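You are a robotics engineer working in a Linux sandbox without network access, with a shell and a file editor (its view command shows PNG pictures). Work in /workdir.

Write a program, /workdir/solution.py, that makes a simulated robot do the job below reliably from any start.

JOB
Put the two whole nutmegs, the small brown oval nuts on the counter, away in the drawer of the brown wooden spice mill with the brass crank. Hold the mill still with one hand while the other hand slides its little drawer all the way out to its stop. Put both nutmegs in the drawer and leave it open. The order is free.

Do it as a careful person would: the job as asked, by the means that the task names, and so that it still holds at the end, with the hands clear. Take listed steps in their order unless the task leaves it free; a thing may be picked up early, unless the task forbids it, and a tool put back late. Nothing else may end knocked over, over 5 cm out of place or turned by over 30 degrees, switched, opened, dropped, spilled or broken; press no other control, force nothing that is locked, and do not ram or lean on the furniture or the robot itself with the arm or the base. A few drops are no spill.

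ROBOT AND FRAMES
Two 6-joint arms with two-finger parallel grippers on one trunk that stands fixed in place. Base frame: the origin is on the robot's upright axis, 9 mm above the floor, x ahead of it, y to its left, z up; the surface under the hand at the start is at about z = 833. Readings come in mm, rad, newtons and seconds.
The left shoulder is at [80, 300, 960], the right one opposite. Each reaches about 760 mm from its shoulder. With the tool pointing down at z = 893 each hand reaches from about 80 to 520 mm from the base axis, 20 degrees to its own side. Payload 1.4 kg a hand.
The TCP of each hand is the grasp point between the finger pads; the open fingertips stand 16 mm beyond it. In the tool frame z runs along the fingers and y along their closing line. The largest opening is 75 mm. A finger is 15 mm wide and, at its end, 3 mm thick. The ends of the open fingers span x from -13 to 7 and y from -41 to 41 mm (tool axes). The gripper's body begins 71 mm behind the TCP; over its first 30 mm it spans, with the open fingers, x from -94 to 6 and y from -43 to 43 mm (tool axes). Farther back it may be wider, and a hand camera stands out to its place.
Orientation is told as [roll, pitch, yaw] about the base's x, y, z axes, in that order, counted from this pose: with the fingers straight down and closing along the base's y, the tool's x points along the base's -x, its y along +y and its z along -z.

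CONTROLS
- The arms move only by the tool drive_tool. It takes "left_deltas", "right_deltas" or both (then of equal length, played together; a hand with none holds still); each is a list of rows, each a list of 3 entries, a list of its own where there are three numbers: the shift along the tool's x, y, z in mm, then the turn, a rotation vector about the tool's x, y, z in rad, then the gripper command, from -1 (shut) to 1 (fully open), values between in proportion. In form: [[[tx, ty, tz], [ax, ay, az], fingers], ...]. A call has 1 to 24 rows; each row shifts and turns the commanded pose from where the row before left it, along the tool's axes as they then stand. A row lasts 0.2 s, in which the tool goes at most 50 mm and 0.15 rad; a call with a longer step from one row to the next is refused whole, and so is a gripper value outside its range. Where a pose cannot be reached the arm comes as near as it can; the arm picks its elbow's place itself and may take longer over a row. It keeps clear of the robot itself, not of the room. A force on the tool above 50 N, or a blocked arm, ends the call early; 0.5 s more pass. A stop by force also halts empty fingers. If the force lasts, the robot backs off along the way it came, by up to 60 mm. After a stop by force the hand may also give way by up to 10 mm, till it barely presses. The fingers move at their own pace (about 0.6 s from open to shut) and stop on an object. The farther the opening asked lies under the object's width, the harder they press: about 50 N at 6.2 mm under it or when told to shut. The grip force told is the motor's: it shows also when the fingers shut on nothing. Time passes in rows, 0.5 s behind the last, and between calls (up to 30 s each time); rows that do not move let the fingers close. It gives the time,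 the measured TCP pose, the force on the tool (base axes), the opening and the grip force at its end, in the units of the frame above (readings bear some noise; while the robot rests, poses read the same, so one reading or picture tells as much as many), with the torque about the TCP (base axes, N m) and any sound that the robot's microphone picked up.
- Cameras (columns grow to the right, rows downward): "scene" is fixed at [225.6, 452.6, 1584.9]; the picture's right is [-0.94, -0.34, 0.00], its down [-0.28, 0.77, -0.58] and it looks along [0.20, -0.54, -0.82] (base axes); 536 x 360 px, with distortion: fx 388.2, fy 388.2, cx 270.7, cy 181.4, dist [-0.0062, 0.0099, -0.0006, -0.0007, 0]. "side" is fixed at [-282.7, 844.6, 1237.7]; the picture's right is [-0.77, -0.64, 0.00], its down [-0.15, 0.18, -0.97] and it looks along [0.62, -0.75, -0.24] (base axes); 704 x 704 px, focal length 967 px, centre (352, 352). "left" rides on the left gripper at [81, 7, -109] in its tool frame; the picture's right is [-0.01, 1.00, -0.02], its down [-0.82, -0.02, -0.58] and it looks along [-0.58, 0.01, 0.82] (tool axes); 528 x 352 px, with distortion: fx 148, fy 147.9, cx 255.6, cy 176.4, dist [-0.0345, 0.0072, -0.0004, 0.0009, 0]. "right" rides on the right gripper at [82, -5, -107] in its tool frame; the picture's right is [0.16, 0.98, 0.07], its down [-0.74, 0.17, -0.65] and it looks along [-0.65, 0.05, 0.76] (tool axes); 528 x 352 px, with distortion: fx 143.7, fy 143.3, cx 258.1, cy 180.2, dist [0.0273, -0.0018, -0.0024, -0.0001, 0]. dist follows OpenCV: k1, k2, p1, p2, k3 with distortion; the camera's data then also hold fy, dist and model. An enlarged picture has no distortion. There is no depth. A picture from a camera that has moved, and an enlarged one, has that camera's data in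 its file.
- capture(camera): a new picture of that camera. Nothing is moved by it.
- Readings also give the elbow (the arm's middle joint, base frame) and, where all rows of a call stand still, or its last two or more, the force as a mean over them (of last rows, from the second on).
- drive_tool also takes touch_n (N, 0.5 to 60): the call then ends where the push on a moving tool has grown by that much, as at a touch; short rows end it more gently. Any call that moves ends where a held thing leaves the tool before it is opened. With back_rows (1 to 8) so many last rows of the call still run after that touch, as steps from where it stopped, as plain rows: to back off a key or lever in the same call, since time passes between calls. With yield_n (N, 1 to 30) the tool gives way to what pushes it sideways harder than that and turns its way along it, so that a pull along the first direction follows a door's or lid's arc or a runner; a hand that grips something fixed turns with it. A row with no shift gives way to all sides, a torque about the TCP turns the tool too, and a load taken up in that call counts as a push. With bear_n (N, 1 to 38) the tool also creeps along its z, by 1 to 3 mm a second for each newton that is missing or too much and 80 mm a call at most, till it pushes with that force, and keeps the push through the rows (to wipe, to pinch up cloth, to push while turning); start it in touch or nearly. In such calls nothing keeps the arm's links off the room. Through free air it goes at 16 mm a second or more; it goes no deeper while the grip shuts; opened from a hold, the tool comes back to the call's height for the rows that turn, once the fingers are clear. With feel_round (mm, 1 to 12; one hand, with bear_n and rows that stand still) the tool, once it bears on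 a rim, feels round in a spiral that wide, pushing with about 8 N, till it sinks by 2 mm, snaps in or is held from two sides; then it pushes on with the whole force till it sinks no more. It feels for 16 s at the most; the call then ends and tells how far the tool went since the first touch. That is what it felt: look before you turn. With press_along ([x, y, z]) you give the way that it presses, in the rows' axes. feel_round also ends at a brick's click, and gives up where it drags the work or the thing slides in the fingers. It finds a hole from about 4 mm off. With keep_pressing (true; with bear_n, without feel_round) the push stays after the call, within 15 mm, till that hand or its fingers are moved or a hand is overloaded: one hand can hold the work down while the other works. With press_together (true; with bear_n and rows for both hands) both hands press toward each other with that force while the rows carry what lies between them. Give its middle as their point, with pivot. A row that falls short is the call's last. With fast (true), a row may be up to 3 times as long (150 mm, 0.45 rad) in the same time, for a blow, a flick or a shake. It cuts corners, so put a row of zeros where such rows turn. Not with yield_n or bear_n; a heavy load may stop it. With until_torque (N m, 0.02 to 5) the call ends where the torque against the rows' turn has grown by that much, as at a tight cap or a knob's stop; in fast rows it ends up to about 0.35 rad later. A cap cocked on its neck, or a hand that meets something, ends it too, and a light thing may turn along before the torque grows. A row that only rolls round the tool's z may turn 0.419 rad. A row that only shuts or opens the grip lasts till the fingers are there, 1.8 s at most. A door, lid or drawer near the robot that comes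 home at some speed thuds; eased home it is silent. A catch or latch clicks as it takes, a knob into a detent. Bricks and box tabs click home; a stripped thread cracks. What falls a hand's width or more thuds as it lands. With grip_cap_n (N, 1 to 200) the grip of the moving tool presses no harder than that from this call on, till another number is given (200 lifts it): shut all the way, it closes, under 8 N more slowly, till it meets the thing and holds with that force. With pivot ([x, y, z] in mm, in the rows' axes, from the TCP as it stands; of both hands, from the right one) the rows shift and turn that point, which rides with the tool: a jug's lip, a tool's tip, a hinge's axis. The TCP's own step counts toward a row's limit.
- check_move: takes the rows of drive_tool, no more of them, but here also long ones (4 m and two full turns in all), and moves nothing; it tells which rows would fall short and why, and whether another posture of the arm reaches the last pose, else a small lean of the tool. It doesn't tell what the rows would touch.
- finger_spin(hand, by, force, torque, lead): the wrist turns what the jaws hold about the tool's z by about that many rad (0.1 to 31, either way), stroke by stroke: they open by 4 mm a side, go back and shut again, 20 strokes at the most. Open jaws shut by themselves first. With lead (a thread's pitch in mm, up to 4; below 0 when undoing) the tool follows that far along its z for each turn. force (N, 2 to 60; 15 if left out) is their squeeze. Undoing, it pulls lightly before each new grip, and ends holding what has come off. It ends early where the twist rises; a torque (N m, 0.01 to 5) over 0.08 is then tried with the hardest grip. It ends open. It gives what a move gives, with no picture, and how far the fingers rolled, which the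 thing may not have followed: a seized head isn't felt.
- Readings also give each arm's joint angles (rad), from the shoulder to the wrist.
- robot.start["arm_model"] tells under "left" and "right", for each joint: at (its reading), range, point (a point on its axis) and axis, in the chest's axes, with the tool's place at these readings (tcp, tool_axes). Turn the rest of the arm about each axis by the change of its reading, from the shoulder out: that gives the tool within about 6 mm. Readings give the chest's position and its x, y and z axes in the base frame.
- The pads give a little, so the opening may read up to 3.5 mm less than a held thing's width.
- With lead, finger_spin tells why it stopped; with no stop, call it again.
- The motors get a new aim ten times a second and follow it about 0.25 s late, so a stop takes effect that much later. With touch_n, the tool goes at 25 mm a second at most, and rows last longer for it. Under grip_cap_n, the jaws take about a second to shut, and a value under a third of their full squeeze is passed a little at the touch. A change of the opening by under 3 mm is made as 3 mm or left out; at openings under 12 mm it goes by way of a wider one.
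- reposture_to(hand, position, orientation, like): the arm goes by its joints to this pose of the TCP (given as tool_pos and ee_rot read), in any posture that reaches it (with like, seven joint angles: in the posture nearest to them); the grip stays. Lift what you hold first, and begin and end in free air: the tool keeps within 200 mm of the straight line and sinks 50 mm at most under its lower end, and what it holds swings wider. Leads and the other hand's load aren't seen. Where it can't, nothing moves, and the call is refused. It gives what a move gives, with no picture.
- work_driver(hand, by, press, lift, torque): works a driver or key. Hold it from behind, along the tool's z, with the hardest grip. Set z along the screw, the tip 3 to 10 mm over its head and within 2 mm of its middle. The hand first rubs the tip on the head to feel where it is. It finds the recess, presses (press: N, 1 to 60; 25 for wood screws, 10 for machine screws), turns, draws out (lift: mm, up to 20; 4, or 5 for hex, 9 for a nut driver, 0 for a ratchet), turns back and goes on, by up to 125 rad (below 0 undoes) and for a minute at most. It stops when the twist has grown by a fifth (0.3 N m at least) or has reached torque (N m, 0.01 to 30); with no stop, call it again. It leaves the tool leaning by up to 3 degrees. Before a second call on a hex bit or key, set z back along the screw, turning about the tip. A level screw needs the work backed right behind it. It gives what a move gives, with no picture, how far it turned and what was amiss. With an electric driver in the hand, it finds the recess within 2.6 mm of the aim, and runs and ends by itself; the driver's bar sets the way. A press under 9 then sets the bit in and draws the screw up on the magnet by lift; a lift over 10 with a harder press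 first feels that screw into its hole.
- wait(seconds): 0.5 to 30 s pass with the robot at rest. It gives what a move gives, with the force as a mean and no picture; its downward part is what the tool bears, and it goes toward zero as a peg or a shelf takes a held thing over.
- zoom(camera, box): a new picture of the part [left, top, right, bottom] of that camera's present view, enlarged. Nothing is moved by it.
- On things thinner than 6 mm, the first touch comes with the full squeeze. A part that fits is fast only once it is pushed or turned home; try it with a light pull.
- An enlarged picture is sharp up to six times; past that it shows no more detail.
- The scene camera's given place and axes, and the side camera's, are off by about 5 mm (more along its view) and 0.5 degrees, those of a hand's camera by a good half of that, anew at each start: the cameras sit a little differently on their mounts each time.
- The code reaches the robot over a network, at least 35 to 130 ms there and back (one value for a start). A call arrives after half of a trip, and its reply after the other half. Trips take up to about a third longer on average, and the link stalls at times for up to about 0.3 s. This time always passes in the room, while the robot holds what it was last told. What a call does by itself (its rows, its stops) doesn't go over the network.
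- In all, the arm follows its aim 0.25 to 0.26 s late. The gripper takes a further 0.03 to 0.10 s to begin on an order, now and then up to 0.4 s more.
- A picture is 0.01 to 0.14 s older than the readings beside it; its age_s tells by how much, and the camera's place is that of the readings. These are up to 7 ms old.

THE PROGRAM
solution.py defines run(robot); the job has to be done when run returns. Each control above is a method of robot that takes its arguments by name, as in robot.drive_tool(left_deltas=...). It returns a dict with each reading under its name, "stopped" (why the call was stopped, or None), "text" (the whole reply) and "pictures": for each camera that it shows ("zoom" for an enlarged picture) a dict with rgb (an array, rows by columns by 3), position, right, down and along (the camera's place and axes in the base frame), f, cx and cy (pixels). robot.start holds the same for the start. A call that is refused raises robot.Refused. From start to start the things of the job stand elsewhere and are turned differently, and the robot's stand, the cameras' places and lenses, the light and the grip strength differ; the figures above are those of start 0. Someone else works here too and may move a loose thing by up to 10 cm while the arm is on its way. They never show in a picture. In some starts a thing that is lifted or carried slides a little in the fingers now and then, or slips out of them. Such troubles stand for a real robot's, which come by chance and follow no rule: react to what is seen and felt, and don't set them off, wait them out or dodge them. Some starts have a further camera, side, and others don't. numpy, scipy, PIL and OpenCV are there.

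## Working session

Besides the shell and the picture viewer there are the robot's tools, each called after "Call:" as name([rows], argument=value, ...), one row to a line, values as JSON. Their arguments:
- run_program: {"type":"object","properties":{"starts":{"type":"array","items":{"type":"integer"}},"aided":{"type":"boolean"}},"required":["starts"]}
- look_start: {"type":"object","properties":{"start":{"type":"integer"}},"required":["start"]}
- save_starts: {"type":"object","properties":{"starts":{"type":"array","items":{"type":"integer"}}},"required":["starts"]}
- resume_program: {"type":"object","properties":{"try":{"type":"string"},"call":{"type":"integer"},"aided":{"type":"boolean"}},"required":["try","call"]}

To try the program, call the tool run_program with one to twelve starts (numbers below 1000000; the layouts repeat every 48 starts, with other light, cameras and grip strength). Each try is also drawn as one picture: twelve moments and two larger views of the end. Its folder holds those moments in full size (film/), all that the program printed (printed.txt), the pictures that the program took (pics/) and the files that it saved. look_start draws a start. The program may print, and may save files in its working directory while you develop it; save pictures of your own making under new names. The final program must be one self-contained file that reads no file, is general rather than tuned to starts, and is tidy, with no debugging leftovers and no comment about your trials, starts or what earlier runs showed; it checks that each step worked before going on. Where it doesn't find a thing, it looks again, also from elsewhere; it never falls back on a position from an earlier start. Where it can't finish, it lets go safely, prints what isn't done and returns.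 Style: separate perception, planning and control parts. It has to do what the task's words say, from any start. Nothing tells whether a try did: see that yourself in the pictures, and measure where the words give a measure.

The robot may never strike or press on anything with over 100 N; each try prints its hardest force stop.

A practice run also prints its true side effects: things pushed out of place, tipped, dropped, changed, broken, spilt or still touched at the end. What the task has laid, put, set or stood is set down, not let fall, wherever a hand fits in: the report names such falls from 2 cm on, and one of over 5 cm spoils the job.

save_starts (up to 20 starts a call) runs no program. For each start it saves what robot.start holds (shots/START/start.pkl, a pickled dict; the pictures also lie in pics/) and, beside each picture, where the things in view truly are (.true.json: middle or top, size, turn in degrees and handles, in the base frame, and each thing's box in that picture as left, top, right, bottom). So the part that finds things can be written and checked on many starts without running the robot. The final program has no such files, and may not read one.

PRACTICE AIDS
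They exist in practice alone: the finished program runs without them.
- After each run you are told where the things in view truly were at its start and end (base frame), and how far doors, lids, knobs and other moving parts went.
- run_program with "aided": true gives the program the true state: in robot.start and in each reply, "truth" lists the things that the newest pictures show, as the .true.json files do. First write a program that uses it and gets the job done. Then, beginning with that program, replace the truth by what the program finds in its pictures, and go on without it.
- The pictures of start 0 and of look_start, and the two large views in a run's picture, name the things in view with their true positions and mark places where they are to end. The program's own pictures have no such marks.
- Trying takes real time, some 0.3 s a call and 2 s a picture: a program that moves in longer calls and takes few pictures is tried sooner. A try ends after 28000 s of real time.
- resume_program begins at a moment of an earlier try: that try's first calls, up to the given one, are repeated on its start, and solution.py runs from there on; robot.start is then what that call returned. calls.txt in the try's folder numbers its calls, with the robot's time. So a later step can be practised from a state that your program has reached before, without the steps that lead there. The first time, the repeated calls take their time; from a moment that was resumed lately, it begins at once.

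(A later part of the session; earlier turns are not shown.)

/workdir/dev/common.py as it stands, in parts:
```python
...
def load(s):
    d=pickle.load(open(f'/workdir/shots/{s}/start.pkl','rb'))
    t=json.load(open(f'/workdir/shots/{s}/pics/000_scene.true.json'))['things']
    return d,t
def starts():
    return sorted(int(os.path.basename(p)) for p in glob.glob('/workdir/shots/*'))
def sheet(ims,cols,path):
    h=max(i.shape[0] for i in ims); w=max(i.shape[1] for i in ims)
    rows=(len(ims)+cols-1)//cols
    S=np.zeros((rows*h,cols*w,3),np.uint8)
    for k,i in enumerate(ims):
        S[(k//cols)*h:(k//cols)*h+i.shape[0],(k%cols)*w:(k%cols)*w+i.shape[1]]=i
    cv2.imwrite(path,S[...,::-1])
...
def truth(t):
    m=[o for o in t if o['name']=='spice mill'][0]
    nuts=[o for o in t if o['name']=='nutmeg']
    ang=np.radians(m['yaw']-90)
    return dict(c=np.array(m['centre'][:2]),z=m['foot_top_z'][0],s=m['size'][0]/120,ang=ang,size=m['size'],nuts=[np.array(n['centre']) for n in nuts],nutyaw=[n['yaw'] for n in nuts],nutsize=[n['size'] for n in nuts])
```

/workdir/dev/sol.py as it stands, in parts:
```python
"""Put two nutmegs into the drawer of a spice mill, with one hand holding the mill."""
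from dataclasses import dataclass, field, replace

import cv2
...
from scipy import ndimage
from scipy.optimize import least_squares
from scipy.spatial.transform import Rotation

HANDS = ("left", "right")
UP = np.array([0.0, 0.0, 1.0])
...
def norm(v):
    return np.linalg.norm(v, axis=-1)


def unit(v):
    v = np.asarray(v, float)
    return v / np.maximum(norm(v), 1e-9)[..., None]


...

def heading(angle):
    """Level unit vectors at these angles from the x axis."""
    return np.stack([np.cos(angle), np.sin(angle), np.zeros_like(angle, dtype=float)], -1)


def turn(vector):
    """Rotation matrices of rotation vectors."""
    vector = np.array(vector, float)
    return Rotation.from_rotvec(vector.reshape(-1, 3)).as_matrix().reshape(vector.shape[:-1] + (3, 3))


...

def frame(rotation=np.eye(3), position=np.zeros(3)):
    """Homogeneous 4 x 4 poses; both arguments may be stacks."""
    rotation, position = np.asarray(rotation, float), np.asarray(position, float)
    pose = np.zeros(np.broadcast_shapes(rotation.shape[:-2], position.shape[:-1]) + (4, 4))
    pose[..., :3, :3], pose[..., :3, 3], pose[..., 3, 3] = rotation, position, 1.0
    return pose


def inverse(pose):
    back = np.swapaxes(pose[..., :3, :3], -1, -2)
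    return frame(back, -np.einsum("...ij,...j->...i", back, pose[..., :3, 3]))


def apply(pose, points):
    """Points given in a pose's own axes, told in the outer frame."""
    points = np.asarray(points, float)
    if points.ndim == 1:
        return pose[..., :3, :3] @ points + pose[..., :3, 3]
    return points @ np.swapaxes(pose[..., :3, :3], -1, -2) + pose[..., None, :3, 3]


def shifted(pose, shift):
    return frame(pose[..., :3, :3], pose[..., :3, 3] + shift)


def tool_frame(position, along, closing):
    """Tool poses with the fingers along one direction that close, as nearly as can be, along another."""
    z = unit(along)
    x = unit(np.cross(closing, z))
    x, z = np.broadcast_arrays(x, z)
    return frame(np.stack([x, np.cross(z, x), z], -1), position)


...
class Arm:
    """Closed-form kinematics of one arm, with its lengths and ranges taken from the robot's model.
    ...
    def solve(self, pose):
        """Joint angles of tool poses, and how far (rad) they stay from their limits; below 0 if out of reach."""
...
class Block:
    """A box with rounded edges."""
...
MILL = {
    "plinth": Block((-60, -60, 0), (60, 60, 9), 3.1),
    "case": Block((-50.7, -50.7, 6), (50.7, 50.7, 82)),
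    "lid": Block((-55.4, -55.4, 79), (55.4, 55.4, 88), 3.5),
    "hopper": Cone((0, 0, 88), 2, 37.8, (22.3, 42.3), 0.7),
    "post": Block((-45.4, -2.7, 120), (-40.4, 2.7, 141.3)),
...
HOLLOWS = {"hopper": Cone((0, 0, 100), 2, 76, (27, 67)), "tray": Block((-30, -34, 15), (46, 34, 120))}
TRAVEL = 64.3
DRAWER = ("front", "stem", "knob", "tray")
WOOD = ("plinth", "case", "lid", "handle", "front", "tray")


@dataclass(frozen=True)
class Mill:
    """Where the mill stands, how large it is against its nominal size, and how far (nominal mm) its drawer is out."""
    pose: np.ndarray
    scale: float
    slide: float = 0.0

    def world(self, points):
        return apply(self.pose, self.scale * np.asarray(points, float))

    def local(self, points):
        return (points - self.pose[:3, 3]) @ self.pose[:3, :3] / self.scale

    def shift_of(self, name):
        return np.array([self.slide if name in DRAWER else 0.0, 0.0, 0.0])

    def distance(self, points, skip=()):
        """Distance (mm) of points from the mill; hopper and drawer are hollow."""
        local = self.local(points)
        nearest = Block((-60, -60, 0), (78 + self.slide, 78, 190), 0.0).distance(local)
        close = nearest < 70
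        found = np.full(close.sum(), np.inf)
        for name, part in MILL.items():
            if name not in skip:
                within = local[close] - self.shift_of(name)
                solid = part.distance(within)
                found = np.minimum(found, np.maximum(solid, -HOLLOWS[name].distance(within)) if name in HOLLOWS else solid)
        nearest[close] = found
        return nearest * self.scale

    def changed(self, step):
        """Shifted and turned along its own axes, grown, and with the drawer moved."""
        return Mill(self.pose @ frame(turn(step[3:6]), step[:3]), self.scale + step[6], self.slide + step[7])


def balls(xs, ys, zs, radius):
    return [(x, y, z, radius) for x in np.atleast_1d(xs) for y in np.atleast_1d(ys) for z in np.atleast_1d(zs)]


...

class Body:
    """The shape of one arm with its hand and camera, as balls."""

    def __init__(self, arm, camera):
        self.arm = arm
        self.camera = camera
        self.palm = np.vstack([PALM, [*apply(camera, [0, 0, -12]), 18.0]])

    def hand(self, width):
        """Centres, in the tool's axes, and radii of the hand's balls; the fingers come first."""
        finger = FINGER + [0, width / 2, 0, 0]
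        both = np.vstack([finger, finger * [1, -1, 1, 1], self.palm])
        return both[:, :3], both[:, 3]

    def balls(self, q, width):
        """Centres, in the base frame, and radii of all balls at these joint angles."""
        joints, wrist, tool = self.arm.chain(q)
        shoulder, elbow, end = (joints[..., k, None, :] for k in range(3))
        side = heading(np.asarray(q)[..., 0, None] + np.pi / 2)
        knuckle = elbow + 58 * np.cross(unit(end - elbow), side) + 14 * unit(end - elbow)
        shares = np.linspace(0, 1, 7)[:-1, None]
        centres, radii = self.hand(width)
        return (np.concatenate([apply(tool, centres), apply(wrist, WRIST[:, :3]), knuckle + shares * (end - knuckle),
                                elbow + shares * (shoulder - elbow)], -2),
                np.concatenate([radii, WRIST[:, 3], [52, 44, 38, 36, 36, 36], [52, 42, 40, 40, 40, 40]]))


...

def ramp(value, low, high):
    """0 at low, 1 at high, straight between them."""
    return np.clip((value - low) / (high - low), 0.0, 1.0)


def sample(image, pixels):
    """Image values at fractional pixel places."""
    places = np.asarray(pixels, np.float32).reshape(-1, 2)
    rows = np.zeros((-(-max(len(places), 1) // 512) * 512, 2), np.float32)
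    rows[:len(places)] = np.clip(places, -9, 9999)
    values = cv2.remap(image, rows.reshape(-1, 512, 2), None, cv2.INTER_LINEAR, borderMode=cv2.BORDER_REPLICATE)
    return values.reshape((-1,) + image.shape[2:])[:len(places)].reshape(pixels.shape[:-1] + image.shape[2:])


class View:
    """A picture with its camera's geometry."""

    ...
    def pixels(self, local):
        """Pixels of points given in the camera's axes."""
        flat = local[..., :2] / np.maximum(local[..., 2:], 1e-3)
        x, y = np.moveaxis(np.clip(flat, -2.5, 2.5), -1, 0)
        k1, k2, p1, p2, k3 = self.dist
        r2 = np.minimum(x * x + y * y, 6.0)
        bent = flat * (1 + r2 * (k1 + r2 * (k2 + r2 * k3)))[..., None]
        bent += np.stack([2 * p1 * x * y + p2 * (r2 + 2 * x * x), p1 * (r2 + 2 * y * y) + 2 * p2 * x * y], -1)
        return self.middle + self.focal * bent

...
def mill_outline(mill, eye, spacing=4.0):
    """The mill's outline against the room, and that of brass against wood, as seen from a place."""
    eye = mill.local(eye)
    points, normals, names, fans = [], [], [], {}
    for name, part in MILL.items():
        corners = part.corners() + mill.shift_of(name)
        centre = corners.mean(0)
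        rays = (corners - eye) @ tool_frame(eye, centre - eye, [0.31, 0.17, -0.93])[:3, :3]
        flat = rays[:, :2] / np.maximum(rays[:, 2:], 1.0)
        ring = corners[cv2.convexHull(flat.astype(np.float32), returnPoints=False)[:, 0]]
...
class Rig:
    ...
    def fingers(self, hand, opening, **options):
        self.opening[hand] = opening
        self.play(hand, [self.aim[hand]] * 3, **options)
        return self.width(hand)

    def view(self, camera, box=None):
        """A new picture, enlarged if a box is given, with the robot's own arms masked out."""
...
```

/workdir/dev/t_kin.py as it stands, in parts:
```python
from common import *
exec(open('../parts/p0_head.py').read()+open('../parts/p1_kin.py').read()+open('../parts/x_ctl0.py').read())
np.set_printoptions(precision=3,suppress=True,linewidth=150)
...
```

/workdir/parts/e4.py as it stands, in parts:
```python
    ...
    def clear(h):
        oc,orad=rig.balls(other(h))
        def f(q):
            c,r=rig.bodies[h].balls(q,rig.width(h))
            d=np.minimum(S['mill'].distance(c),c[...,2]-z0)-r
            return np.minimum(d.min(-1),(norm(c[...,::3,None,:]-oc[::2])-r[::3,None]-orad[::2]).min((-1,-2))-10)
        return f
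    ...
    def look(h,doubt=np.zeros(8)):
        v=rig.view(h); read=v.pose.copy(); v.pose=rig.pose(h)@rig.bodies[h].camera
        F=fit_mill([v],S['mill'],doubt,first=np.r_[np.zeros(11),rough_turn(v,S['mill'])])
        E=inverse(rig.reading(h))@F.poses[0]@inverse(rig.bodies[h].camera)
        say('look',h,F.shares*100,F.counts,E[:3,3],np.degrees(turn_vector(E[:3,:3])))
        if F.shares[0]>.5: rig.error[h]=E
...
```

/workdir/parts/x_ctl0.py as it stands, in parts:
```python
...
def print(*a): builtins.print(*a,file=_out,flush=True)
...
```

View /workdir/pics/a.png

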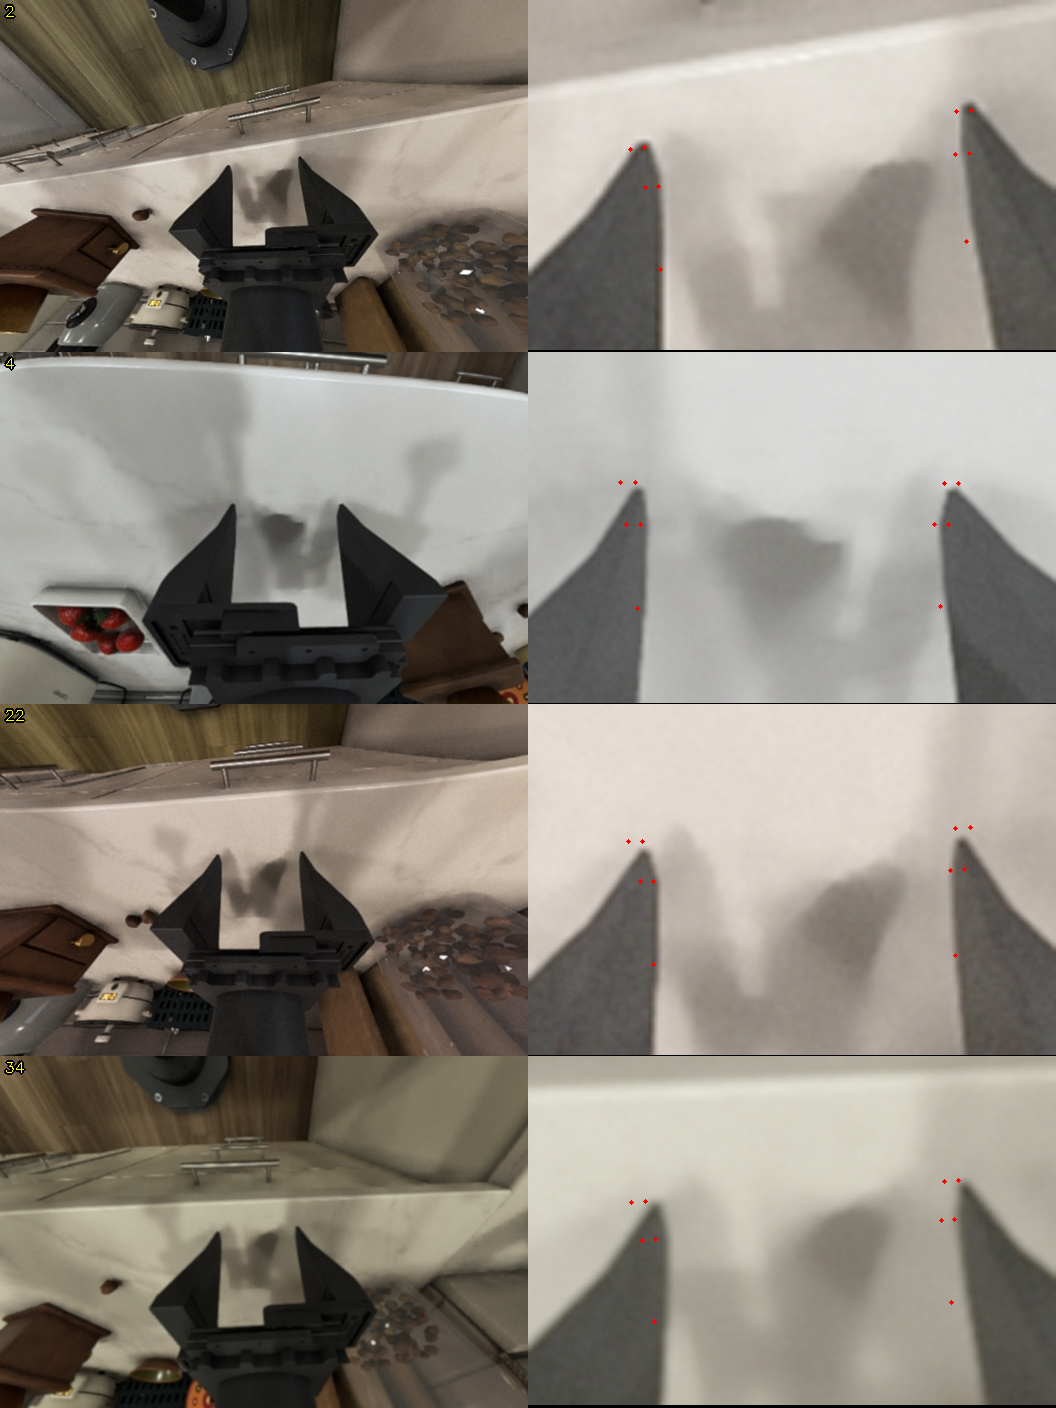

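```bash
cd /workdir && mkdir -p old && cp parts/*.py old/ && python3 - <<'E'
import re
p=open('parts/p0_head.py').read()
p=p.replace('''from dataclasses import dataclass, field, replace
''','''import copy
from dataclasses import dataclass, replace
''').replace("from scipy.optimize import least_squares\n","")
p=p.replace('''def heading(angle):''','''def ramp(value, low, high):
    """0 at low, 1 at high, straight between them."""
    return np.clip((value - low) / (high - low), 0.0, 1.0)


def grid(*axes):
    """All combinations of the values, one flat array for each axis."""
    return [values.ravel() for values in np.meshgrid(*axes, indexing="ij")]


def bearing(v):
    """The angle of vectors from the x axis, seen from above."""
    return np.arctan2(v[..., 1], v[..., 0])


def heading(angle):''')
p=p.replace('''def inverse(pose):''','''def nudge(step):
    """The pose of a shift followed by a rotation vector, six numbers in all."""
    return frame(turn(step[3:6]), step[:3])


def inverse(pose):''')
open('parts/p0_head.py','w').write(p)
p=open('parts/p2_shapes.py').read()
a=p.index('@dataclass(frozen=True)\nclass Mill'); b=p.index('def balls(xs')
p=p[:a]+'''@dataclass(frozen=True)
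class Mill:
    """The mill's pose, its size against the nominal one, how far (nominal mm) its drawer is out, and its crank's angle."""
    pose: np.ndarray
    scale: float
    slide: float = 0.0
    crank: float = 0.0

    def world(self, points):
        return apply(self.pose, self.scale * np.asarray(points, float))

    def local(self, points):
        return (points - self.pose[:3, 3]) @ self.pose[:3, :3] / self.scale

    def seat(self, name):
        """The pose of a part in the mill's own axes."""
        if name in CRANK:
            return frame(turn(self.crank * UP))
        return frame(position=[self.slide if name in DRAWER else 0.0, 0.0, 0.0])

    def distance(self, points, skip=()):
        """Distance (mm) of points from the mill; hopper and drawer are hollow."""
        local = self.local(points)
        nearest = Block((-70, -65, 0), (78 + self.slide, 78, 190), 0.0).distance(local)
        close = nearest < 70
        found = np.full(close.sum(), np.inf)
        for name, part in MILL.items():
            if name not in skip:
                within = apply(inverse(self.seat(name)), local[close])
                solid = part.distance(within)
                if name in HOLLOWS:
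                    solid = np.maximum(solid, -HOLLOWS[name].distance(within))
                found = np.minimum(found, solid)
        nearest[close] = found
        return nearest * self.scale


'''+p[b:]
p=p.replace('WOOD = (','CRANK = ("crank", "handle")\nWOOD = (')
open('parts/p2_shapes.py','w').write(p)
E
cat > parts/p3_view.py <<'E'


# ----------------------------------------------------------------------------------------------
# Perception
# ----------------------------------------------------------------------------------------------

def sample(image, pixels):
    """Image values at fractional pixel places."""
    places = np.asarray(pixels, np.float32).reshape(-1, 2)
    rows = np.zeros((-(-max(len(places), 1) // 512) * 512, 2), np.float32)
    rows[:len(places)] = np.clip(places, -9, 9999)
    values = cv2.remap(image, rows.reshape(-1, 512, 2), None, cv2.INTER_LINEAR, borderMode=cv2.BORDER_REPLICATE)
    return values.reshape((-1,) + image.shape[2:])[:len(places)].reshape(pixels.shape[:-1] + image.shape[2:])


class View:
    """A picture with its camera's geometry and its colours told against the counter's white."""

    def __init__(self, camera, picture):
        self.camera = camera
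        axes = np.array([picture["right"], picture["down"], picture["along"]]).T
        self.told = self.pose = frame(Rotation.from_matrix(axes).as_matrix(), picture["position"])
        self.focal = np.array([picture["f"], picture.get("fy", picture["f"])])
        self.middle = np.array([picture["cx"], picture["cy"]]) - 0.5
        self.dist = np.array(picture.get("dist", np.zeros(5)), float)
        self.rgb = cv2.GaussianBlur(np.asarray(picture["rgb"], np.float32), (0, 0), 0.7)
        self.size = np.array(self.rgb.shape[1::-1])
        self.clear = np.ones(self.rgb.shape[:2], np.float32)
        dots = self.rgb[::3, ::3].reshape(-1, 3)
        dim, bright = np.percentile(dots.min(1), [70, 93])
        self.balance(np.median(dots[(dots.min(1) >= dim) & (dots.min(1) <= bright)], 0))

    def balance(self, white):
        self.tone = ((self.rgb + 3) / (white + 3)).astype(np.float32)
        red, green, blue = np.moveaxis(np.log(self.tone), -1, 0)
        self.brown = ramp(red - blue, 0.2, 0.42) * ramp(red - green, 0.04, 0.16) * ramp(red - green, 0.95, 0.7)
        self.wood = self.brown * ramp(red - green, 0.14, 0.27) * ramp(green, -0.5, -0.85)
        self.black = ramp(red, -0.8, -1.3) * ramp(red - blue, 0.35, 0.15)

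    def pixels(self, local):
        """Pixels of points given in the camera's axes."""
        flat = local[..., :2] / np.maximum(local[..., 2:], 1e-3)
        x, y = np.moveaxis(np.clip(flat, -2.5, 2.5), -1, 0)
        k1, k2, p1, p2, k3 = self.dist
        r2 = np.minimum(x * x + y * y, 1.2 * np.sum((self.size / 2 / self.focal) ** 2))
        bent = flat * (1 + r2 * (k1 + r2 * (k2 + r2 * k3)))[..., None]
        bent += np.stack([2 * p1 * x * y + p2 * (r2 + 2 * x * x), p1 * (r2 + 2 * y * y) + 2 * p2 * x * y], -1)
        return self.middle + self.focal * bent

    def project(self, points, pose=None):
        pose = self.pose if pose is None else pose
        return self.pixels((np.asarray(points, float) - pose[:3, 3]) @ pose[:3, :3])

    def rays(self, pixels):
        """Unit directions, in the camera's axes, in which these pixels look."""
        local = np.concatenate([(pixels - self.middle) / self.focal, np.ones(pixels.shape[:-1] + (1,))], -1)
        for _ in range(12):
            local[..., :2] += 0.8 * (pixels - self.pixels(local)) / self.focal
        return unit(local)

    def shows(self, pixels, border=1):
        """Which pixels lie in the picture and are not hidden."""
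        inside = np.all((pixels >= border) & (pixels <= self.size - 1 - border), -1)
        return inside & (sample(self.clear, pixels) > 0.9)

    def hide(self, centres, radii):
        """Mark what these balls cover as hidden."""
        circle = heading(np.arange(14) * np.pi / 7)
        for centre, radius in zip(apply(inverse(self.pose), centres), radii):
            if norm(centre) > 1.05 * radius and centre[2] > 0:
                axes = tool_frame(centre, centre, [0.6, 0.8, 0])
                rim = apply(axes, circle * radius / np.sqrt(1 - (radius / norm(centre)) ** 2))
                rim[:, 2] = np.maximum(rim[:, 2], 0.1 * norm(rim))
                cv2.fillPoly(self.clear, [np.round(self.pixels(rim)).astype(np.int32)], 0.0)

    def silhouette(self, mill, spare):
        """The pixels that the mill covers, with some mm to spare."""
        mask = np.zeros(self.clear.shape, np.uint8)
        for name, part in MILL.items():
            spread = (part.edge + spare) * np.vstack([np.eye(3), -np.eye(3)])
            corners = (apply(mill.seat(name), part.corners())[:, None] + spread).reshape(-1, 3)
            local = apply(inverse(self.pose), mill.world(corners))
            local = local[local[:, 2] > 0.1 * norm(local)]
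            if len(local) > 2:
                cv2.fillPoly(mask, [cv2.convexHull(np.round(self.pixels(local)).astype(np.int32))], 1)
        return mask > 0


@dataclass
class Outline:
    """Visible outline points of the mill's parts, in the axes of the mill that they were made for."""
    mill: Mill
    points: np.ndarray
    normals: np.ndarray
    names: np.ndarray
    outer: np.ndarray

    def keep(self, which):
        return Outline(self.mill, self.points[which], self.normals[which], self.names[which], self.outer[which])

    def on(self, mill, aside=0.0):
        """The points in the base frame, on a mill that has changed a little."""
        slid = np.outer(np.isin(self.names, DRAWER), [mill.slide - self.mill.slide, 0, 0])
        swung = np.isin(self.names, CRANK)[:, None] * (mill.crank - self.mill.crank) * np.cross(UP, self.points)
        return mill.world(self.points + slid + swung + aside)


def mill_outline(mill, eye, spacing=4.0):
    """The mill's outline against the room, and that of brass against wood, as seen from a place."""
    eye = mill.local(eye)
    points, normals, names, fans = [], [], [], {}
    for name, part in MILL.items():
        corners = apply(mill.seat(name), part.corners())
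        centre = corners.mean(0)
        rays = (corners - eye) @ tool_frame(eye, centre - eye, [0.31, 0.17, -0.93])[:3, :3]
        flat = rays[:, :2] / np.maximum(rays[:, 2:], 1.0)
        ring = corners[cv2.convexHull(flat.astype(np.float32), returnPoints=False)[:, 0]]
        sides = np.roll(ring, -1, 0) - ring
        outward = unit(np.cross(sides, ring - eye))
        outward *= np.sign(np.sum(outward * (ring - centre), -1))[:, None]
        ends = np.cumsum(norm(sides))
        along = np.arange(spacing / 2, ends[-1], spacing)
        k = np.searchsorted(ends, along)
        points.append(ring[k] + sides[k] - unit(sides[k]) * (ends[k] - along)[:, None] + part.edge * outward[k])
        normals.append(outward[k])
        names += [name] * len(k)
        fans[name] = outward, centre, norm(corners - centre).max() + part.edge
    points, normals, names = np.concatenate(points), np.concatenate(normals), np.array(names)
    rays = points + 1.5 * normals - eye
    seen, outer, on_wood = np.ones(len(points), bool), np.ones(len(points), bool), np.zeros(len(points), bool)
    for name, (outward, centre, radius) in fans.items():
        part, to_part = MILL[name], inverse(mill.seat(name))
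        k = np.flatnonzero(((rays @ outward.T).max(1) < part.edge + 0.5) & (names != name))
        way = unit(rays[k])
        ranges = (way @ (centre - eye))[:, None] + np.linspace(-radius, radius, 25)
        depth = part.distance(apply(to_part, eye + ranges[..., None] * way[:, None]))
        nearest = ranges[np.arange(len(k)), np.maximum(depth, 0).argmin(1)]
        seen[k] &= (nearest > norm(rays[k])) & (part.distance(apply(to_part, points[k])) > 1.0)
        outer[k] = False
        on_wood[k] |= name in WOOD
    return Outline(mill, points, normals, names, outer).keep(seen & (outer | (on_wood != np.isin(names, WOOD))))


def find_edges(view, pixels, across, span, shade):
    """Across each outline pixel, the likeliest edge with the shade on its inner side, and its merit."""
    steps = np.arange(-np.ceil(span.max(initial=2)) - 4, np.ceil(span.max(initial=2)) + 5)
    line = pixels[:, None] + steps[:, None] * across[:, None]
    band = line + np.array([-1.2, 0, 1.2])[:, None, None, None] * (across[:, ::-1] * [1, -1])[:, None]
    slope = norm(np.gradient(sample(view.tone, band).mean(0), axis=1))
    shaded = ndimage.uniform_filter1d(sample(shade, band).mean(0), 3, axis=1)
    merit = np.tanh(slope / 0.09) * np.roll(shaded, 2, 1) * (1 - 0.7 * np.roll(shaded, -3, 1))
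    merit *= (slope >= np.roll(slope, 1, 1)) & (slope >= np.roll(slope, -1, 1)) & (np.abs(steps) <= span[:, None])
    merit *= view.shows(line)
    rows = np.arange(len(pixels))
    best = np.clip((merit * np.exp(-(steps / span[:, None]) ** 2)).argmax(1), 1, len(steps) - 2)
    before, peak, after = (slope[rows, best + k] for k in (-1, 0, 1))
    offset = steps[best] + np.clip((after - before) / np.maximum(4 * peak - 2 * before - 2 * after, 1e-6), -0.5, 0.5)
    return pixels + offset[:, None] * across, merit[rows, best]


class MillEdges:
    """The edges in a picture that belong to the mill's outline where it is believed to be."""

    def __init__(self, view, world, reach):
        self.view = view
        mill, pose = world.mill(), world.camera(view)
        outline = mill_outline(mill, pose[:3, 3])
        self.outline = outline = outline.keep(view.shows(view.project(outline.on(mill), pose), 3))
        tangents = unit(np.cross(outline.normals, outline.points - mill.local(pose[:3, 3])))
        pixels, out, on = (view.project(outline.on(mill, aside), pose) for aside in (0.0, outline.normals, tangents))
        across = unit((on - pixels)[:, ::-1] * [1, -1])
        gain = np.sum((out - pixels) * across, -1)
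        self.across, self.noise = across * np.sign(gain)[:, None], np.hypot(gain, 0.7)
        self.edges, self.merit = find_edges(view, pixels, self.across, np.clip(reach * np.abs(gain), 2, 45), view.brown)

    def misses(self, world):
        pixels = self.view.project(self.outline.on(world.mill()), world.camera(self.view))
        return np.sum((pixels - self.edges) * self.across, -1) / self.noise + world["picture"][3]


class FingerEdges:
    """The edges in a hand camera's picture that belong to its own fingers."""

    def __init__(self, view, world, reach):
        self.view = view
        width = world.width[view.camera]
        lines = [(np.array(line) + [0, width / 2, 0]) * [1, side, 1] for line in FINGER_LINES for side in (1, -1)]
        shares = np.linspace(0.1, 0.9, 5)[:, None, None]
        parts = [((line[:-1] + shares * np.diff(line, axis=0)).reshape(-1, 3), np.tile(np.diff(line, axis=0), (5, 1)),
                  np.tile([0, outward, 0], (5 * len(line) - 5, 1))) for line, outward in zip(lines, (-1, 1, 1, -1))]
        self.points, tangents, normals = (np.concatenate(part) for part in zip(*parts))
        pixels, out, on = (self.project(world, aside) for aside in (0.0, normals, unit(tangents)))
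        across = unit((on - pixels)[:, ::-1] * [1, -1])
        gain = np.sum((out - pixels) * across, -1)
        self.across, self.noise = across * np.sign(gain)[:, None], 0.6 * np.hypot(gain, 0.7)
        self.edges, self.merit = find_edges(view, pixels, self.across, np.clip(reach * np.abs(gain), 2, 45), view.black)

    def project(self, world, aside=0.0):
        return self.view.project(self.points + aside, world.mount(self.view.camera))

    def misses(self, world):
        return np.sum((self.project(world) - self.edges) * self.across, -1) / self.noise + world["picture"][3]


def contrast(view, inner, outer, shade):
    """How much more of the shade lies at the inner pixels of outlines than at their outer ones."""
    usable = view.shows(inner) & view.shows(outer)
    total = np.sum(usable * (sample(shade, inner) - sample(shade, outer)), -1)
    return total / (usable.sum(-1) + 0.3 * usable.shape[-1] + 1)


def guess_mills(view, heights, count=4):
    """The likeliest places and turns of the mill in a picture, best first, for a counter at one of these heights."""
    x, y, z = grid(np.arange(-100.0, 900, 16), np.arange(-1000.0, 1001, 16), heights)
    feet = np.stack([x, y, z], -1)
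    feet = feet[view.shows(view.project(feet + 50 * UP)) & (np.hypot(x - 60, np.abs(y) - 300) < 820)]
    scales = feet[:, 2, None, None] / NOMINAL_COUNTER
    beside = unit(np.cross(feet - view.pose[:3, 3], UP))[:, None]
    inner, outer = (view.project(feet[:, None] + scales * (side[:, None] * beside + height[:, None] * UP))
                    for side, height in (grid([-42, -15, 15, 42], [0, 25, 50]), grid([-100, 100], [0, 40, 80, 120])))
    score = (np.mean(sample(view.wood, inner) * view.shows(inner), -1) - np.mean(sample(view.wood, outer), -1)
             + 0.4 * np.mean(ramp(sample(view.tone, outer)[..., 2], 0.4, 0.8), -1))
    found = []
    for _ in range(count if len(feet) else 0):
        foot = feet[score.argmax()]
        sight = unit(foot - view.pose[:3, 3])
        score[norm(np.cross(feet - foot, sight)) < 90] = -9
        shifts = np.stack(grid(np.arange(-48.0, 49, 6), np.arange(-48.0, 49, 6), [0]), -1)[:, None]
        tries = []
        for yaw in np.radians(np.arange(0, 360, 11.25)):
            mill = Mill(frame(turn(yaw * UP), foot), foot[2] / NOMINAL_COUNTER)
            outline = mill_outline(mill, view.pose[:3, 3], 8.0)
            outline = outline.keep(outline.outer)
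            sides = [view.project(outline.on(mill, step * outline.normals) + shifts) for step in (-4.0, 6.0)]
            fit = contrast(view, *sides, view.brown) * np.sqrt(len(outline.points))
            tries.append((fit.max(), replace(mill, pose=shifted(mill.pose, shifts[fit.argmax(), 0]))))
        found.append(max(tries, key=lambda entry: entry[0]))
    return [mill for _, mill in sorted(found, key=lambda entry: -entry[0])]
E
cat > parts/p4_world.py <<'E'


class Belief:
    """A joint Gaussian estimate of named groups of numbers."""

    def __init__(self):
        self.mean, self.cov, self.slots = np.zeros(0), np.zeros((0, 0)), {}

    def __getitem__(self, key):
        return self.mean[self.slots[key]]

    def __setitem__(self, key, value):
        self.mean[self.slots[key]] = value

    def doubt(self, key):
        return np.sqrt(np.abs(np.diag(self.cov)[self.slots[key]]))

    def reset(self, key, value, doubt):
        if key not in self.slots:
            self.slots = {**self.slots, key: len(self.mean) + np.arange(len(doubt))}
            self.mean, self.cov = np.pad(self.mean, (0, len(doubt))), np.pad(self.cov, (0, len(doubt)))
        self[key] = value
        self.loosen(key, doubt, 0.0)

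    def loosen(self, key, doubt, keep=1.0):
        """Add new doubt, keeping a share of the old."""
        shares = np.ones(len(self.mean))
        shares[self.slots[key]] = keep
        self.cov = self.cov * np.outer(shares, shares)
        self.cov[self.slots[key], self.slots[key]] += np.square(doubt)

    def varied(self, step=0.0):
        twin = copy.copy(self)
        twin.mean = self.mean + step
        return twin

    def adopt(self, twin):
        self.mean, self.cov, self.slots = twin.mean, twin.cov, twin.slots

    def slopes(self, measure, keys):
        """A measure's values and their derivatives by all numbers; only those under the keys can matter."""
        values = measure(self)
        slopes = np.zeros(values.shape + self.mean.shape)
        for k in np.concatenate([self.slots[key] for key in keys]):
            if self.cov[k, k] > 0:
                slopes[..., k] = (measure(self.varied(1e-5 * np.eye(len(self.mean))[k])) - values) / 1e-5
        return values, slopes

    def informed(self, guess, measure, keys, weight, tolerance):
        """The belief once it is known that a measure, linearised at a guess, is about zero; large misses count less."""
        misses, slopes = guess.slopes(measure, keys)
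        result = guess.varied()
        for _ in range(5):
            left = misses + slopes @ (result.mean - guess.mean)
            weighted = slopes.T * weight / (1 + (left / tolerance) ** 2) ** 2
            cov = np.linalg.solve(np.eye(len(self.mean)) + self.cov @ weighted @ slopes, self.cov)
            result.mean = self.mean - cov @ weighted @ (misses + slopes @ (self.mean - guess.mean))
        result.cov = (cov + cov.T) / 2
        return result


PLAY = np.array([1.5, 1.5, 1.5, 0.006, 0.006, 0.006])


class World(Belief):
    """What is known of the counter, the mill and the nutmeg aimed at, and of the errors of joints and cameras."""

    def __init__(self, bodies):
        super().__init__()
        self.bodies = bodies
        self.angles, self.width, self.carrier = {}, {}, None
        for hand in HANDS:
            self.reset((hand, "joints"), 0.0, np.radians([1.0, 1.2, 1.2, 2.6, 2.6, 2.6]))
            self.reset((hand, "play"), 0.0, PLAY)
            self.reset(hand, 0.0, [2.5, 2.5, 3.5, 0.005, 0.005, 0.005])
        for camera in ("scene", "side"):
            self.reset(camera, 0.0, [5.0, 5.0, 9.0, 0.009, 0.009, 0.009])
        self.reset("picture", 0.0, [0.4, 0.4, 0.8, 0.3])
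        self.reset("size", [0.0, 1.0], [70.0, 0.02])
        self.reset("mill", 0.0, np.zeros(6))
        self.reset("works", 0.0, [1.0, 0.06])
        self.reset("nutmeg", 0.0, np.zeros(3))

    def tool(self, hand):
        return self.bodies[hand].arm.pose(self.angles[hand] + self[hand, "joints"]) @ nudge(self[hand, "play"])

    def mount(self, hand):
        return self.bodies[hand].camera @ nudge(self[hand])

    def camera(self, view):
        name = view.camera
        pose = self.tool(name) @ self.mount(name) if name in HANDS else view.told @ nudge(self[name])
        return pose @ frame(position=self["picture"][:3])

    def balls(self, hand):
        return self.bodies[hand].balls(self.angles[hand] + self[hand, "joints"], self.width[hand])

    def counter(self):
        return self["size"][0]

    def mill(self):
        place = self["mill"]
        pose = frame(turn([place[3], place[4], 0]) @ turn(place[5] * UP), place[:3] + self.counter() * UP)
        return Mill(pose, self["size"].prod() / NOMINAL_COUNTER, *self["works"])

    def nutmeg(self):
        return self["nutmeg"] + self.counter() * UP

    def put_mill(self, pose):
        lean = np.cross(UP, pose[:3, 2])
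        self["mill"] = [*(pose[:3, 3] - self.counter() * UP), *lean[:2], bearing(turn(-lean) @ pose[:3, 0])]

    def moved(self, hand, angles, width):
        """Follow an arm to new readings; a carried mill goes along."""
        way = norm(angles - self.angles.get(hand, angles))
        grip = inverse(self.tool(hand)) @ self.mill().pose if hand == self.carrier else None
        self.angles, self.width = {**self.angles, hand: angles}, {**self.width, hand: width}
        keep = np.exp(-way / 0.7)
        self[hand, "play"] *= keep
        self.loosen((hand, "play"), PLAY * np.sqrt(1 - keep ** 2), keep)
        if grip is not None:
            self.put_mill(self.tool(hand) @ grip)
            self.loosen("mill", np.sqrt(way) * np.array([6, 6, 6, 0.035, 0.035, 0.035]))

    @staticmethod
    def camera_keys(view):
        name = view.camera
        return [name, "picture"] + ([(name, "joints"), (name, "play")] if name in HANDS else [])

    def rough_guess(self, view, keys):
        """The variation, along the three most doubtful ways, that lays the mill's outline best over the picture."""
        outline = mill_outline(self.mill(), self.camera(view)[:3, 3], 6.0)
        places = view.project(outline.on(self.mill()), self.camera(view))
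        outline = outline.keep(outline.outer & np.all(np.abs(places / view.size - 0.5) < 0.55, -1))
        if len(outline.points) < 8:
            return self
        sides = np.array([-3.0, 4.5])[:, None, None] * outline.normals
        pixels, slopes = self.slopes(lambda w: view.project(outline.on(w.mill(), sides), w.camera(view)), keys)
        flat = slopes[0].reshape(-1, len(self.mean))
        spread, ways = np.linalg.eigh(flat @ self.cov @ flat.T)
        amounts = np.stack(grid(*(np.linspace(-3, 3, count) for count in (7, 15, 21))), -1)
        steps = amounts @ (self.cov @ flat.T @ ways[:, -3:] / np.sqrt(spread[-3:])).T
        inner, outer = np.moveaxis(pixels[..., None] + slopes @ steps.T, -1, 1)
        return self.varied(steps[np.argmax(contrast(view, inner, outer, view.brown) - 0.004 * norm(amounts) ** 2)])

    def fitted(self, view, kind, keys, reaches, rough=False):
        """The belief after matching edges of a kind in a picture, the edges, and which of them agree with it."""
        prior = self.varied()
        prior.reset("picture", 0.0, [0.4, 0.4, 0.8, 0.3])
        guess = prior.rough_guess(view, keys) if rough else prior
        for reach in reaches:
            edges = kind(view, guess, reach)
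            guess = prior.informed(guess, edges.misses, keys, edges.merit * 0.4 * min(4 / reach, 1), 0.4 * reach)
        return guess, edges, (np.abs(edges.misses(guess)) < 1.3) & (edges.merit > 0.08)

    def fit_mill(self, view):
        keys = self.camera_keys(view) + ["size", "mill", "works"]
        return self.fitted(view, MillEdges, keys, (10, 7, 5, 3.5, 2.5), rough=True)

    def see_mill(self, view):
        """Take in a picture of the mill. The number of outline points found; 0, and nothing learnt, if too few are."""
        guess, _, found = self.fit_mill(view)
        good = found.sum() >= max(25, 0.45 * len(found))
        if good:
            self.adopt(guess)
        view.pose = self.camera(view)
        return int(found.sum()) if good else 0

    def see_fingers(self, view):
        """Learn from the fingers in a hand camera's picture how that camera sits."""
        guess, edges, found = self.fitted(view, FingerEdges, [view.camera, "picture"], (10, 7, 4, 2.5))
        good = np.mean(found & (edges.merit > 0.3)) > 0.7
        if good:
            self.adopt(guess)
        return good
E
python3 - <<'E'
p=open('/workdir/parts/p2_shapes.py').read()
p=p.replace("TRAVEL = 64.3\n","TRAVEL = 64.3\nNOMINAL_COUNTER = 843.0\n")
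p=p.replace("\n\nclass Body:","""# The inner and the outer edge of a finger as its camera sees them.
FINGER_LINES = ([(-18, 0, 2), (-40, 0, -16), (-64, 0, -36), (-88, 0, -56)],
                [(-5, 2, 14), (6, 4, 8), (6, 9, -8), (6, 15, -24), (6, 21, -42)])


class Body:""")
open('/workdir/parts/p2_shapes.py','w').write(p)
E
cat > dev/lib.py <<'E'
from common import *
import sys, time
np.set_printoptions(precision=2,suppress=True,linewidth=170)
_src=''.join(open(f).read() for f in sorted(glob.glob('/workdir/parts/p*.py')))
if open('/workdir/dev/sol.py').read()!=_src: open('/workdir/dev/sol.py','w').write(_src)
from sol import *
import sol
def tmill(s):
    T=truth(load(s)[1]); return Mill(frame(turn(UP*T['ang']),[*T['c'],T['z']]),(T['size'][0]/120+T['size'][2]/142.2)/2)
def draw(v,mill,pose=None,k=1):
    pose=v.pose if pose is None else pose
    im=cv2.resize((255*(v.rgb/255)**.7*(0.7+0.3*v.clear[...,None]*np.array([1,1,0])+np.array([0,0,.3]))).astype(np.uint8),None,fx=k,fy=k,interpolation=cv2.INTER_CUBIC)
    o=mill_outline(mill,pose[:3,3]); px=v.project(o.on(mill),pose)
    for p,ou in zip(px,o.outer):
        if abs(p).max()<5000: cv2.circle(im,tuple((((p+.5)*k-.5)*16).astype(int)),14,(0,255,0) if ou else (0,255,255),-1,16,4)
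    return im
def rd(d,h): return frame(Rotation.from_euler("xyz", d[h + "_ee_rot"]).as_matrix()*[-1,1,-1], d[h + "_tool_pos"])
def mkworld(d):
    B={h:Body(Arm(d['arm_model'][h],np.array(d['chest position'])),inverse(rd(d,h))@View(h,d['pictures'][h]).pose) for h in HANDS}
    w=World(B)
    for h in HANDS: w.moved(h,B[h].arm.solve(rd(d,h))[0],d[h+'_width'])
    return w
E
cd dev && cat > a.py <<'E'
from lib import *
D=[load(s)[0] for s in starts()]
for it in range(3):
    res=[];M=[]
    for d in D:
        w=mkworld(d)
        for h in HANDS:
            v=View(h,d['pictures'][h])
            g,e,f=w.fitted(v,FingerEdges,[h,'picture'],(10,7,4,2.5))
            if np.mean(e.merit>.3)>.8:
                gain=np.sum((e.project(w,np.outer(np.sign(e.points[:,1]),[0,1,0]))-e.project(w))*e.across,1)
                res.append(np.where(e.merit>.3,-e.misses(w)*e.noise/gain,np.nan)); M.append([*g[h][:3],g['picture'][3],np.mean(f&(e.merit>.3)),*g.doubt(h)[:3]])
    r=np.nanmean(res,0); print(len(res),np.mean(M,0),np.std(M,0))
    k=0; new=[]
    for line in sol.FINGER_LINES:
        line=np.array(line,float); n=len(line)-1
        rr=r[k:k+10*n].reshape(2,5,n).mean(0); k+=10*n; print(rr.T.ravel())
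        A=np.zeros((5,n,n+1))
        for i,sh in enumerate(np.linspace(.1,.9,5)):
            for j in range(n): A[i,j,j]=1-sh; A[i,j,j+1]=sh
        line[:,1]+=np.linalg.lstsq(A.reshape(-1,n+1),rr.ravel())[0]; new.append(line)
    sol.FINGER_LINES=new; print([l[:,1] for l in new])
E
python3 a.py
```

```text
0 nan nan/workdir/dev/a.py:13: RuntimeWarning: Mean of empty slice
  r=np.nanmean(res,0); print(len(res),np.mean(M,0),np.std(M,0))
numpy/_core/fromnumeric.py:3860: RuntimeWarning: Mean of empty slice.
  return _methods._mean(a, axis=axis, dtype=dtype,
numpy/_core/_methods.py:144: RuntimeWarning: invalid value encountered in scalar divide
  ret = ret.dtype.type(ret / rcount)
numpy/_core/_methods.py:222: RuntimeWarning: Degrees of freedom <= 0 for slice
  ret = _var(a, axis=axis, dtype=dtype, out=out, ddof=ddof,
numpy/_core/_methods.py:180: RuntimeWarning: invalid value encountered in divide
  arrmean = um.true_divide(arrmean, div, out=arrmean,
numpy/_core/_methods.py:214: RuntimeWarning: invalid value encountered in scalar divide
  ret = ret.dtype.type(ret / rcount)
Traceback (most recent call last):
  File "/workdir/dev/a.py", line 17, in <module>
    rr=r[k:k+10*n].reshape(2,5,n).mean(0); k+=10*n; print(rr.T.ravel())
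       ~^^^^^^^^^^
IndexError: invalid index to scalar variable.
```

```bash
cd /workdir && wc -l parts/p*.py && cp dev/a.py dev/calib_finger.py && cd dev && cat > a.py <<'E'
from lib import *
ims=[]
for s,h in ((2,'left'),(4,'right'),(22,'left'),(34,'left')):
    d=load(s)[0]; w=mkworld(d); v=View(h,d['pictures'][h])
    e=FingerEdges(v,w,10); p=e.project(w); print(np.round(e.merit*9).astype(int).tolist())
    c=p.mean(0).astype(int); x0,y0=c[0]-100,c[1]-60; k=3
    im=cv2.resize((255*(v.rgb[y0:y0+130,x0:x0+200]/255)**.5).astype(np.uint8),None,fx=k,fy=k,interpolation=cv2.INTER_CUBIC)
    for a,b,ac in zip(p,e.edges,e.across):
        q=lambda x:tuple((((x-[x0,y0])+.5)*k).astype(int))
        cv2.line(im,q(a),q(a+2*ac),(255,0,0)); cv2.circle(im,q(a),1,(255,255,0),-1); cv2.circle(im,q(b),1,(0,255,0),-1)
    ims.append(im)
sheet(ims,2,'../pics/a.png')
E
python3 a.py
```

```text
  117 parts/p0_head.py
   76 parts/p1_kin.py
  148 parts/p2_shapes.py
  238 parts/p3_view.py
  175 parts/p4_world.py
   47 parts/p6_path.py
  106 parts/p8_rig.py
  907 total
[9, 9, 0, 8, 7, 1, 9, 6, 1, 8, 0, 2, 8, 0, 0, 9, 9, 6, 8, 7, 0, 9, 9, 1, 8, 7, 1, 7, 9, 1, 1, 9, 9, 9, 0, 8, 8, 9, 1, 9, 8, 8, 0, 9, 8, 9, 0, 8, 9, 7, 0, 8, 8, 9, 0, 7, 8, 7, 0, 9, 8, 7, 0, 8, 8, 8, 1, 8, 9, 9]
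[9, 9, 0, 9, 8, 0, 8, 7, 0, 9, 7, 1, 9, 8, 1, 7, 8, 0, 8, 8, 1, 9, 2, 2, 8, 1, 0, 8, 2, 1, 0, 7, 9, 7, 0, 9, 8, 8, 0, 8, 9, 9, 0, 9, 9, 7, 1, 7, 9, 8, 0, 9, 9, 9, 4, 7, 9, 9, 4, 8, 9, 8, 4, 9, 9, 8, 3, 9, 9, 9]
[9, 8, 0, 8, 9, 1, 9, 9, 1, 8, 0, 1, 9, 0, 1, 9, 9, 8, 7, 8, 0, 8, 9, 0, 9, 7, 1, 8, 8, 1, 0, 8, 9, 9, 0, 9, 9, 8, 4, 8, 9, 8, 4, 9, 9, 9, 2, 8, 9, 9, 0, 7, 7, 8, 0, 9, 7, 8, 1, 8, 7, 9, 1, 9, 8, 8, 0, 8, 7, 6]
[8, 8, 0, 7, 8, 0, 8, 8, 0, 7, 0, 0, 8, 0, 1, 8, 8, 7, 6, 7, 0, 8, 8, 1, 6, 6, 1, 8, 8, 1, 0, 7, 7, 8, 0, 8, 9, 7, 0, 8, 7, 8, 0, 9, 7, 8, 3, 8, 8, 6, 0, 5, 8, 8, 1, 7, 7, 6, 1, 6, 8, 7, 0, 8, 8, 7, 0, 7, 8, 7]
```

View /workdir/pics/a.png

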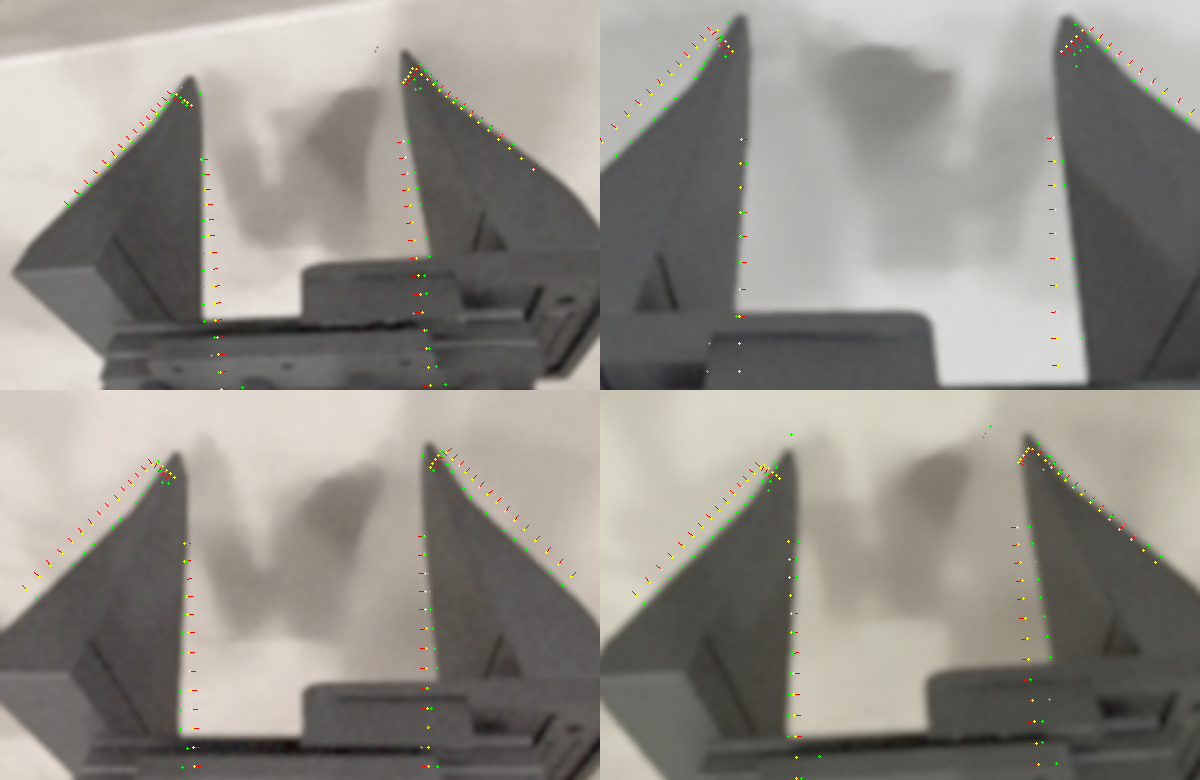

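```bash
cd /workdir && python3 - <<'E'
p=open('parts/p2_shapes.py').read()
a=p.index('FINGER_LINES = '); b=p.index('\n\n\nclass Body')
p=p[:a]+'''FINGER_LINES = ([(-2, 0, 15), (-14, 0, 7), (-32, 0, -10), (-50, 0, -25)],
                [(6, 2, 13), (6, 4, 2), (6, 6, -9), (6, 13, -26), (6, 21, -43)])'''+p[b:]
open('parts/p2_shapes.py','w').write(p)
E
cd dev && python3 calib_finger.py
```

```text
108 [-0.82 -0.51  2.5   0.06  0.77  0.72  0.77  1.37] [1.61 1.5  2.06 0.03 0.04 0.01 0.05 0.09]
[-0.4  -0.38 -0.21 -0.01  0.22  0.34  0.48  0.81  1.16  1.48  1.88  2.24  2.42  2.48  2.39]
[ 0.93  0.93  0.93  0.91  0.91  0.91  0.9   0.9   0.89  0.88  0.49  0.39  0.39  0.45  0.48  0.34  0.15 -0.03 -0.21 -0.39]
[array([-0.49,  0.12,  1.75,  2.71]), array([ 2.9 ,  4.98,  6.66, 13.37, 20.55])]
109 [-0.83 -0.02  0.21  0.01  0.97  0.72  0.73  1.15] [1.64 1.54 2.85 0.06 0.04 0.01 0.05 0.08]
[ 0.06 -0.09 -0.01  0.04  0.08  0.02 -0.16 -0.14 -0.13 -0.13 -0.02  0.17  0.37  0.57  0.75]
[ 0.08  0.07  0.06  0.03  0.02  0.03  0.08  0.12  0.19  0.22  0.02 -0.12 -0.06  0.07  0.11  0.17  0.13  0.16  0.14  0.17]
[array([-0.49,  0.12,  1.59,  3.59]), array([ 2.97,  5.04,  6.73, 13.44, 20.75])]
109 [-0.83 -0.1   0.09  0.02  0.98  0.72  0.73  1.15] [1.65 1.54 2.88 0.06 0.04 0.01 0.05 0.08]
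[ 0.05 -0.09 -0.02  0.04  0.09  0.03 -0.11 -0.07 -0.02 -0.01  0.    0.01  0.01  0.   -0.03]
[ 0.01  0.   -0.   -0.03 -0.05 -0.04  0.02  0.05  0.12  0.15 -0.06 -0.19 -0.13 -0.01  0.04  0.08  0.02  0.03 -0.01 -0.01]
[array([-0.49,  0.12,  1.56,  3.59]), array([ 2.97,  5.04,  6.73, 13.44, 20.75])]
```

```bash
cd /workdir/dev && cat > a.py <<'E'
from lib import *
def cmp(full,zoom,tag):
    a,b=View('x',full),View('x',zoom)
    px=np.stack(grid(np.arange(20,b.size[0]-20,3.),np.arange(20,b.size[1]-20,3.)),-1)
    p=a.project(apply(b.pose,b.rays(px)*500)); g=sample(b.rgb,px).mean(1)
    best=max((np.corrcoef(g,sample(a.rgb,p+[dx,dy]).mean(1))[0,1],dx,dy) for dx in np.arange(-1.5,1.6,.125) for dy in np.arange(-1.5,1.6,.125))
    print(tag,np.array(best),a.focal,b.focal)
for s in (0,37,6,21):
    d=load(s)[0]
    for c,R in pickle.load(open(f'../runs/004_start{s}/z.pkl','rb')): cmp(d['pictures'][c],R['pictures']['zoom'],(s,c))
E
python3 a.py
```

```text
(0, 'scene') [0.99 0.12 0.  ] [388.2 388.2] [1283.7 1283.7]
(0, 'side') [ 0.99  0.   -0.12] [967.1 967.1] [3583.4 3583.4]
(37, 'scene') [0.99 0.   0.  ] [479.2 479.3] [1008.7 1008.7]
(37, 'side') [0.98 0.   0.  ] [967.1 967.1] [3583.4 3583.4]
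(6, 'scene') [0.98 0.   0.12] [469.8 469. ] [1256.6 1256.6]
(6, 'side') [ 0.98  0.   -0.12] [967.1 967.1] [4255.3 4255.3]
(21, 'scene') [0.98 0.   0.  ] [460.5 461. ] [1127.6 1127.6]
(21, 'side') [0.98 0.   0.  ] [967.1 967.1] [4202.8 4202.8]
```

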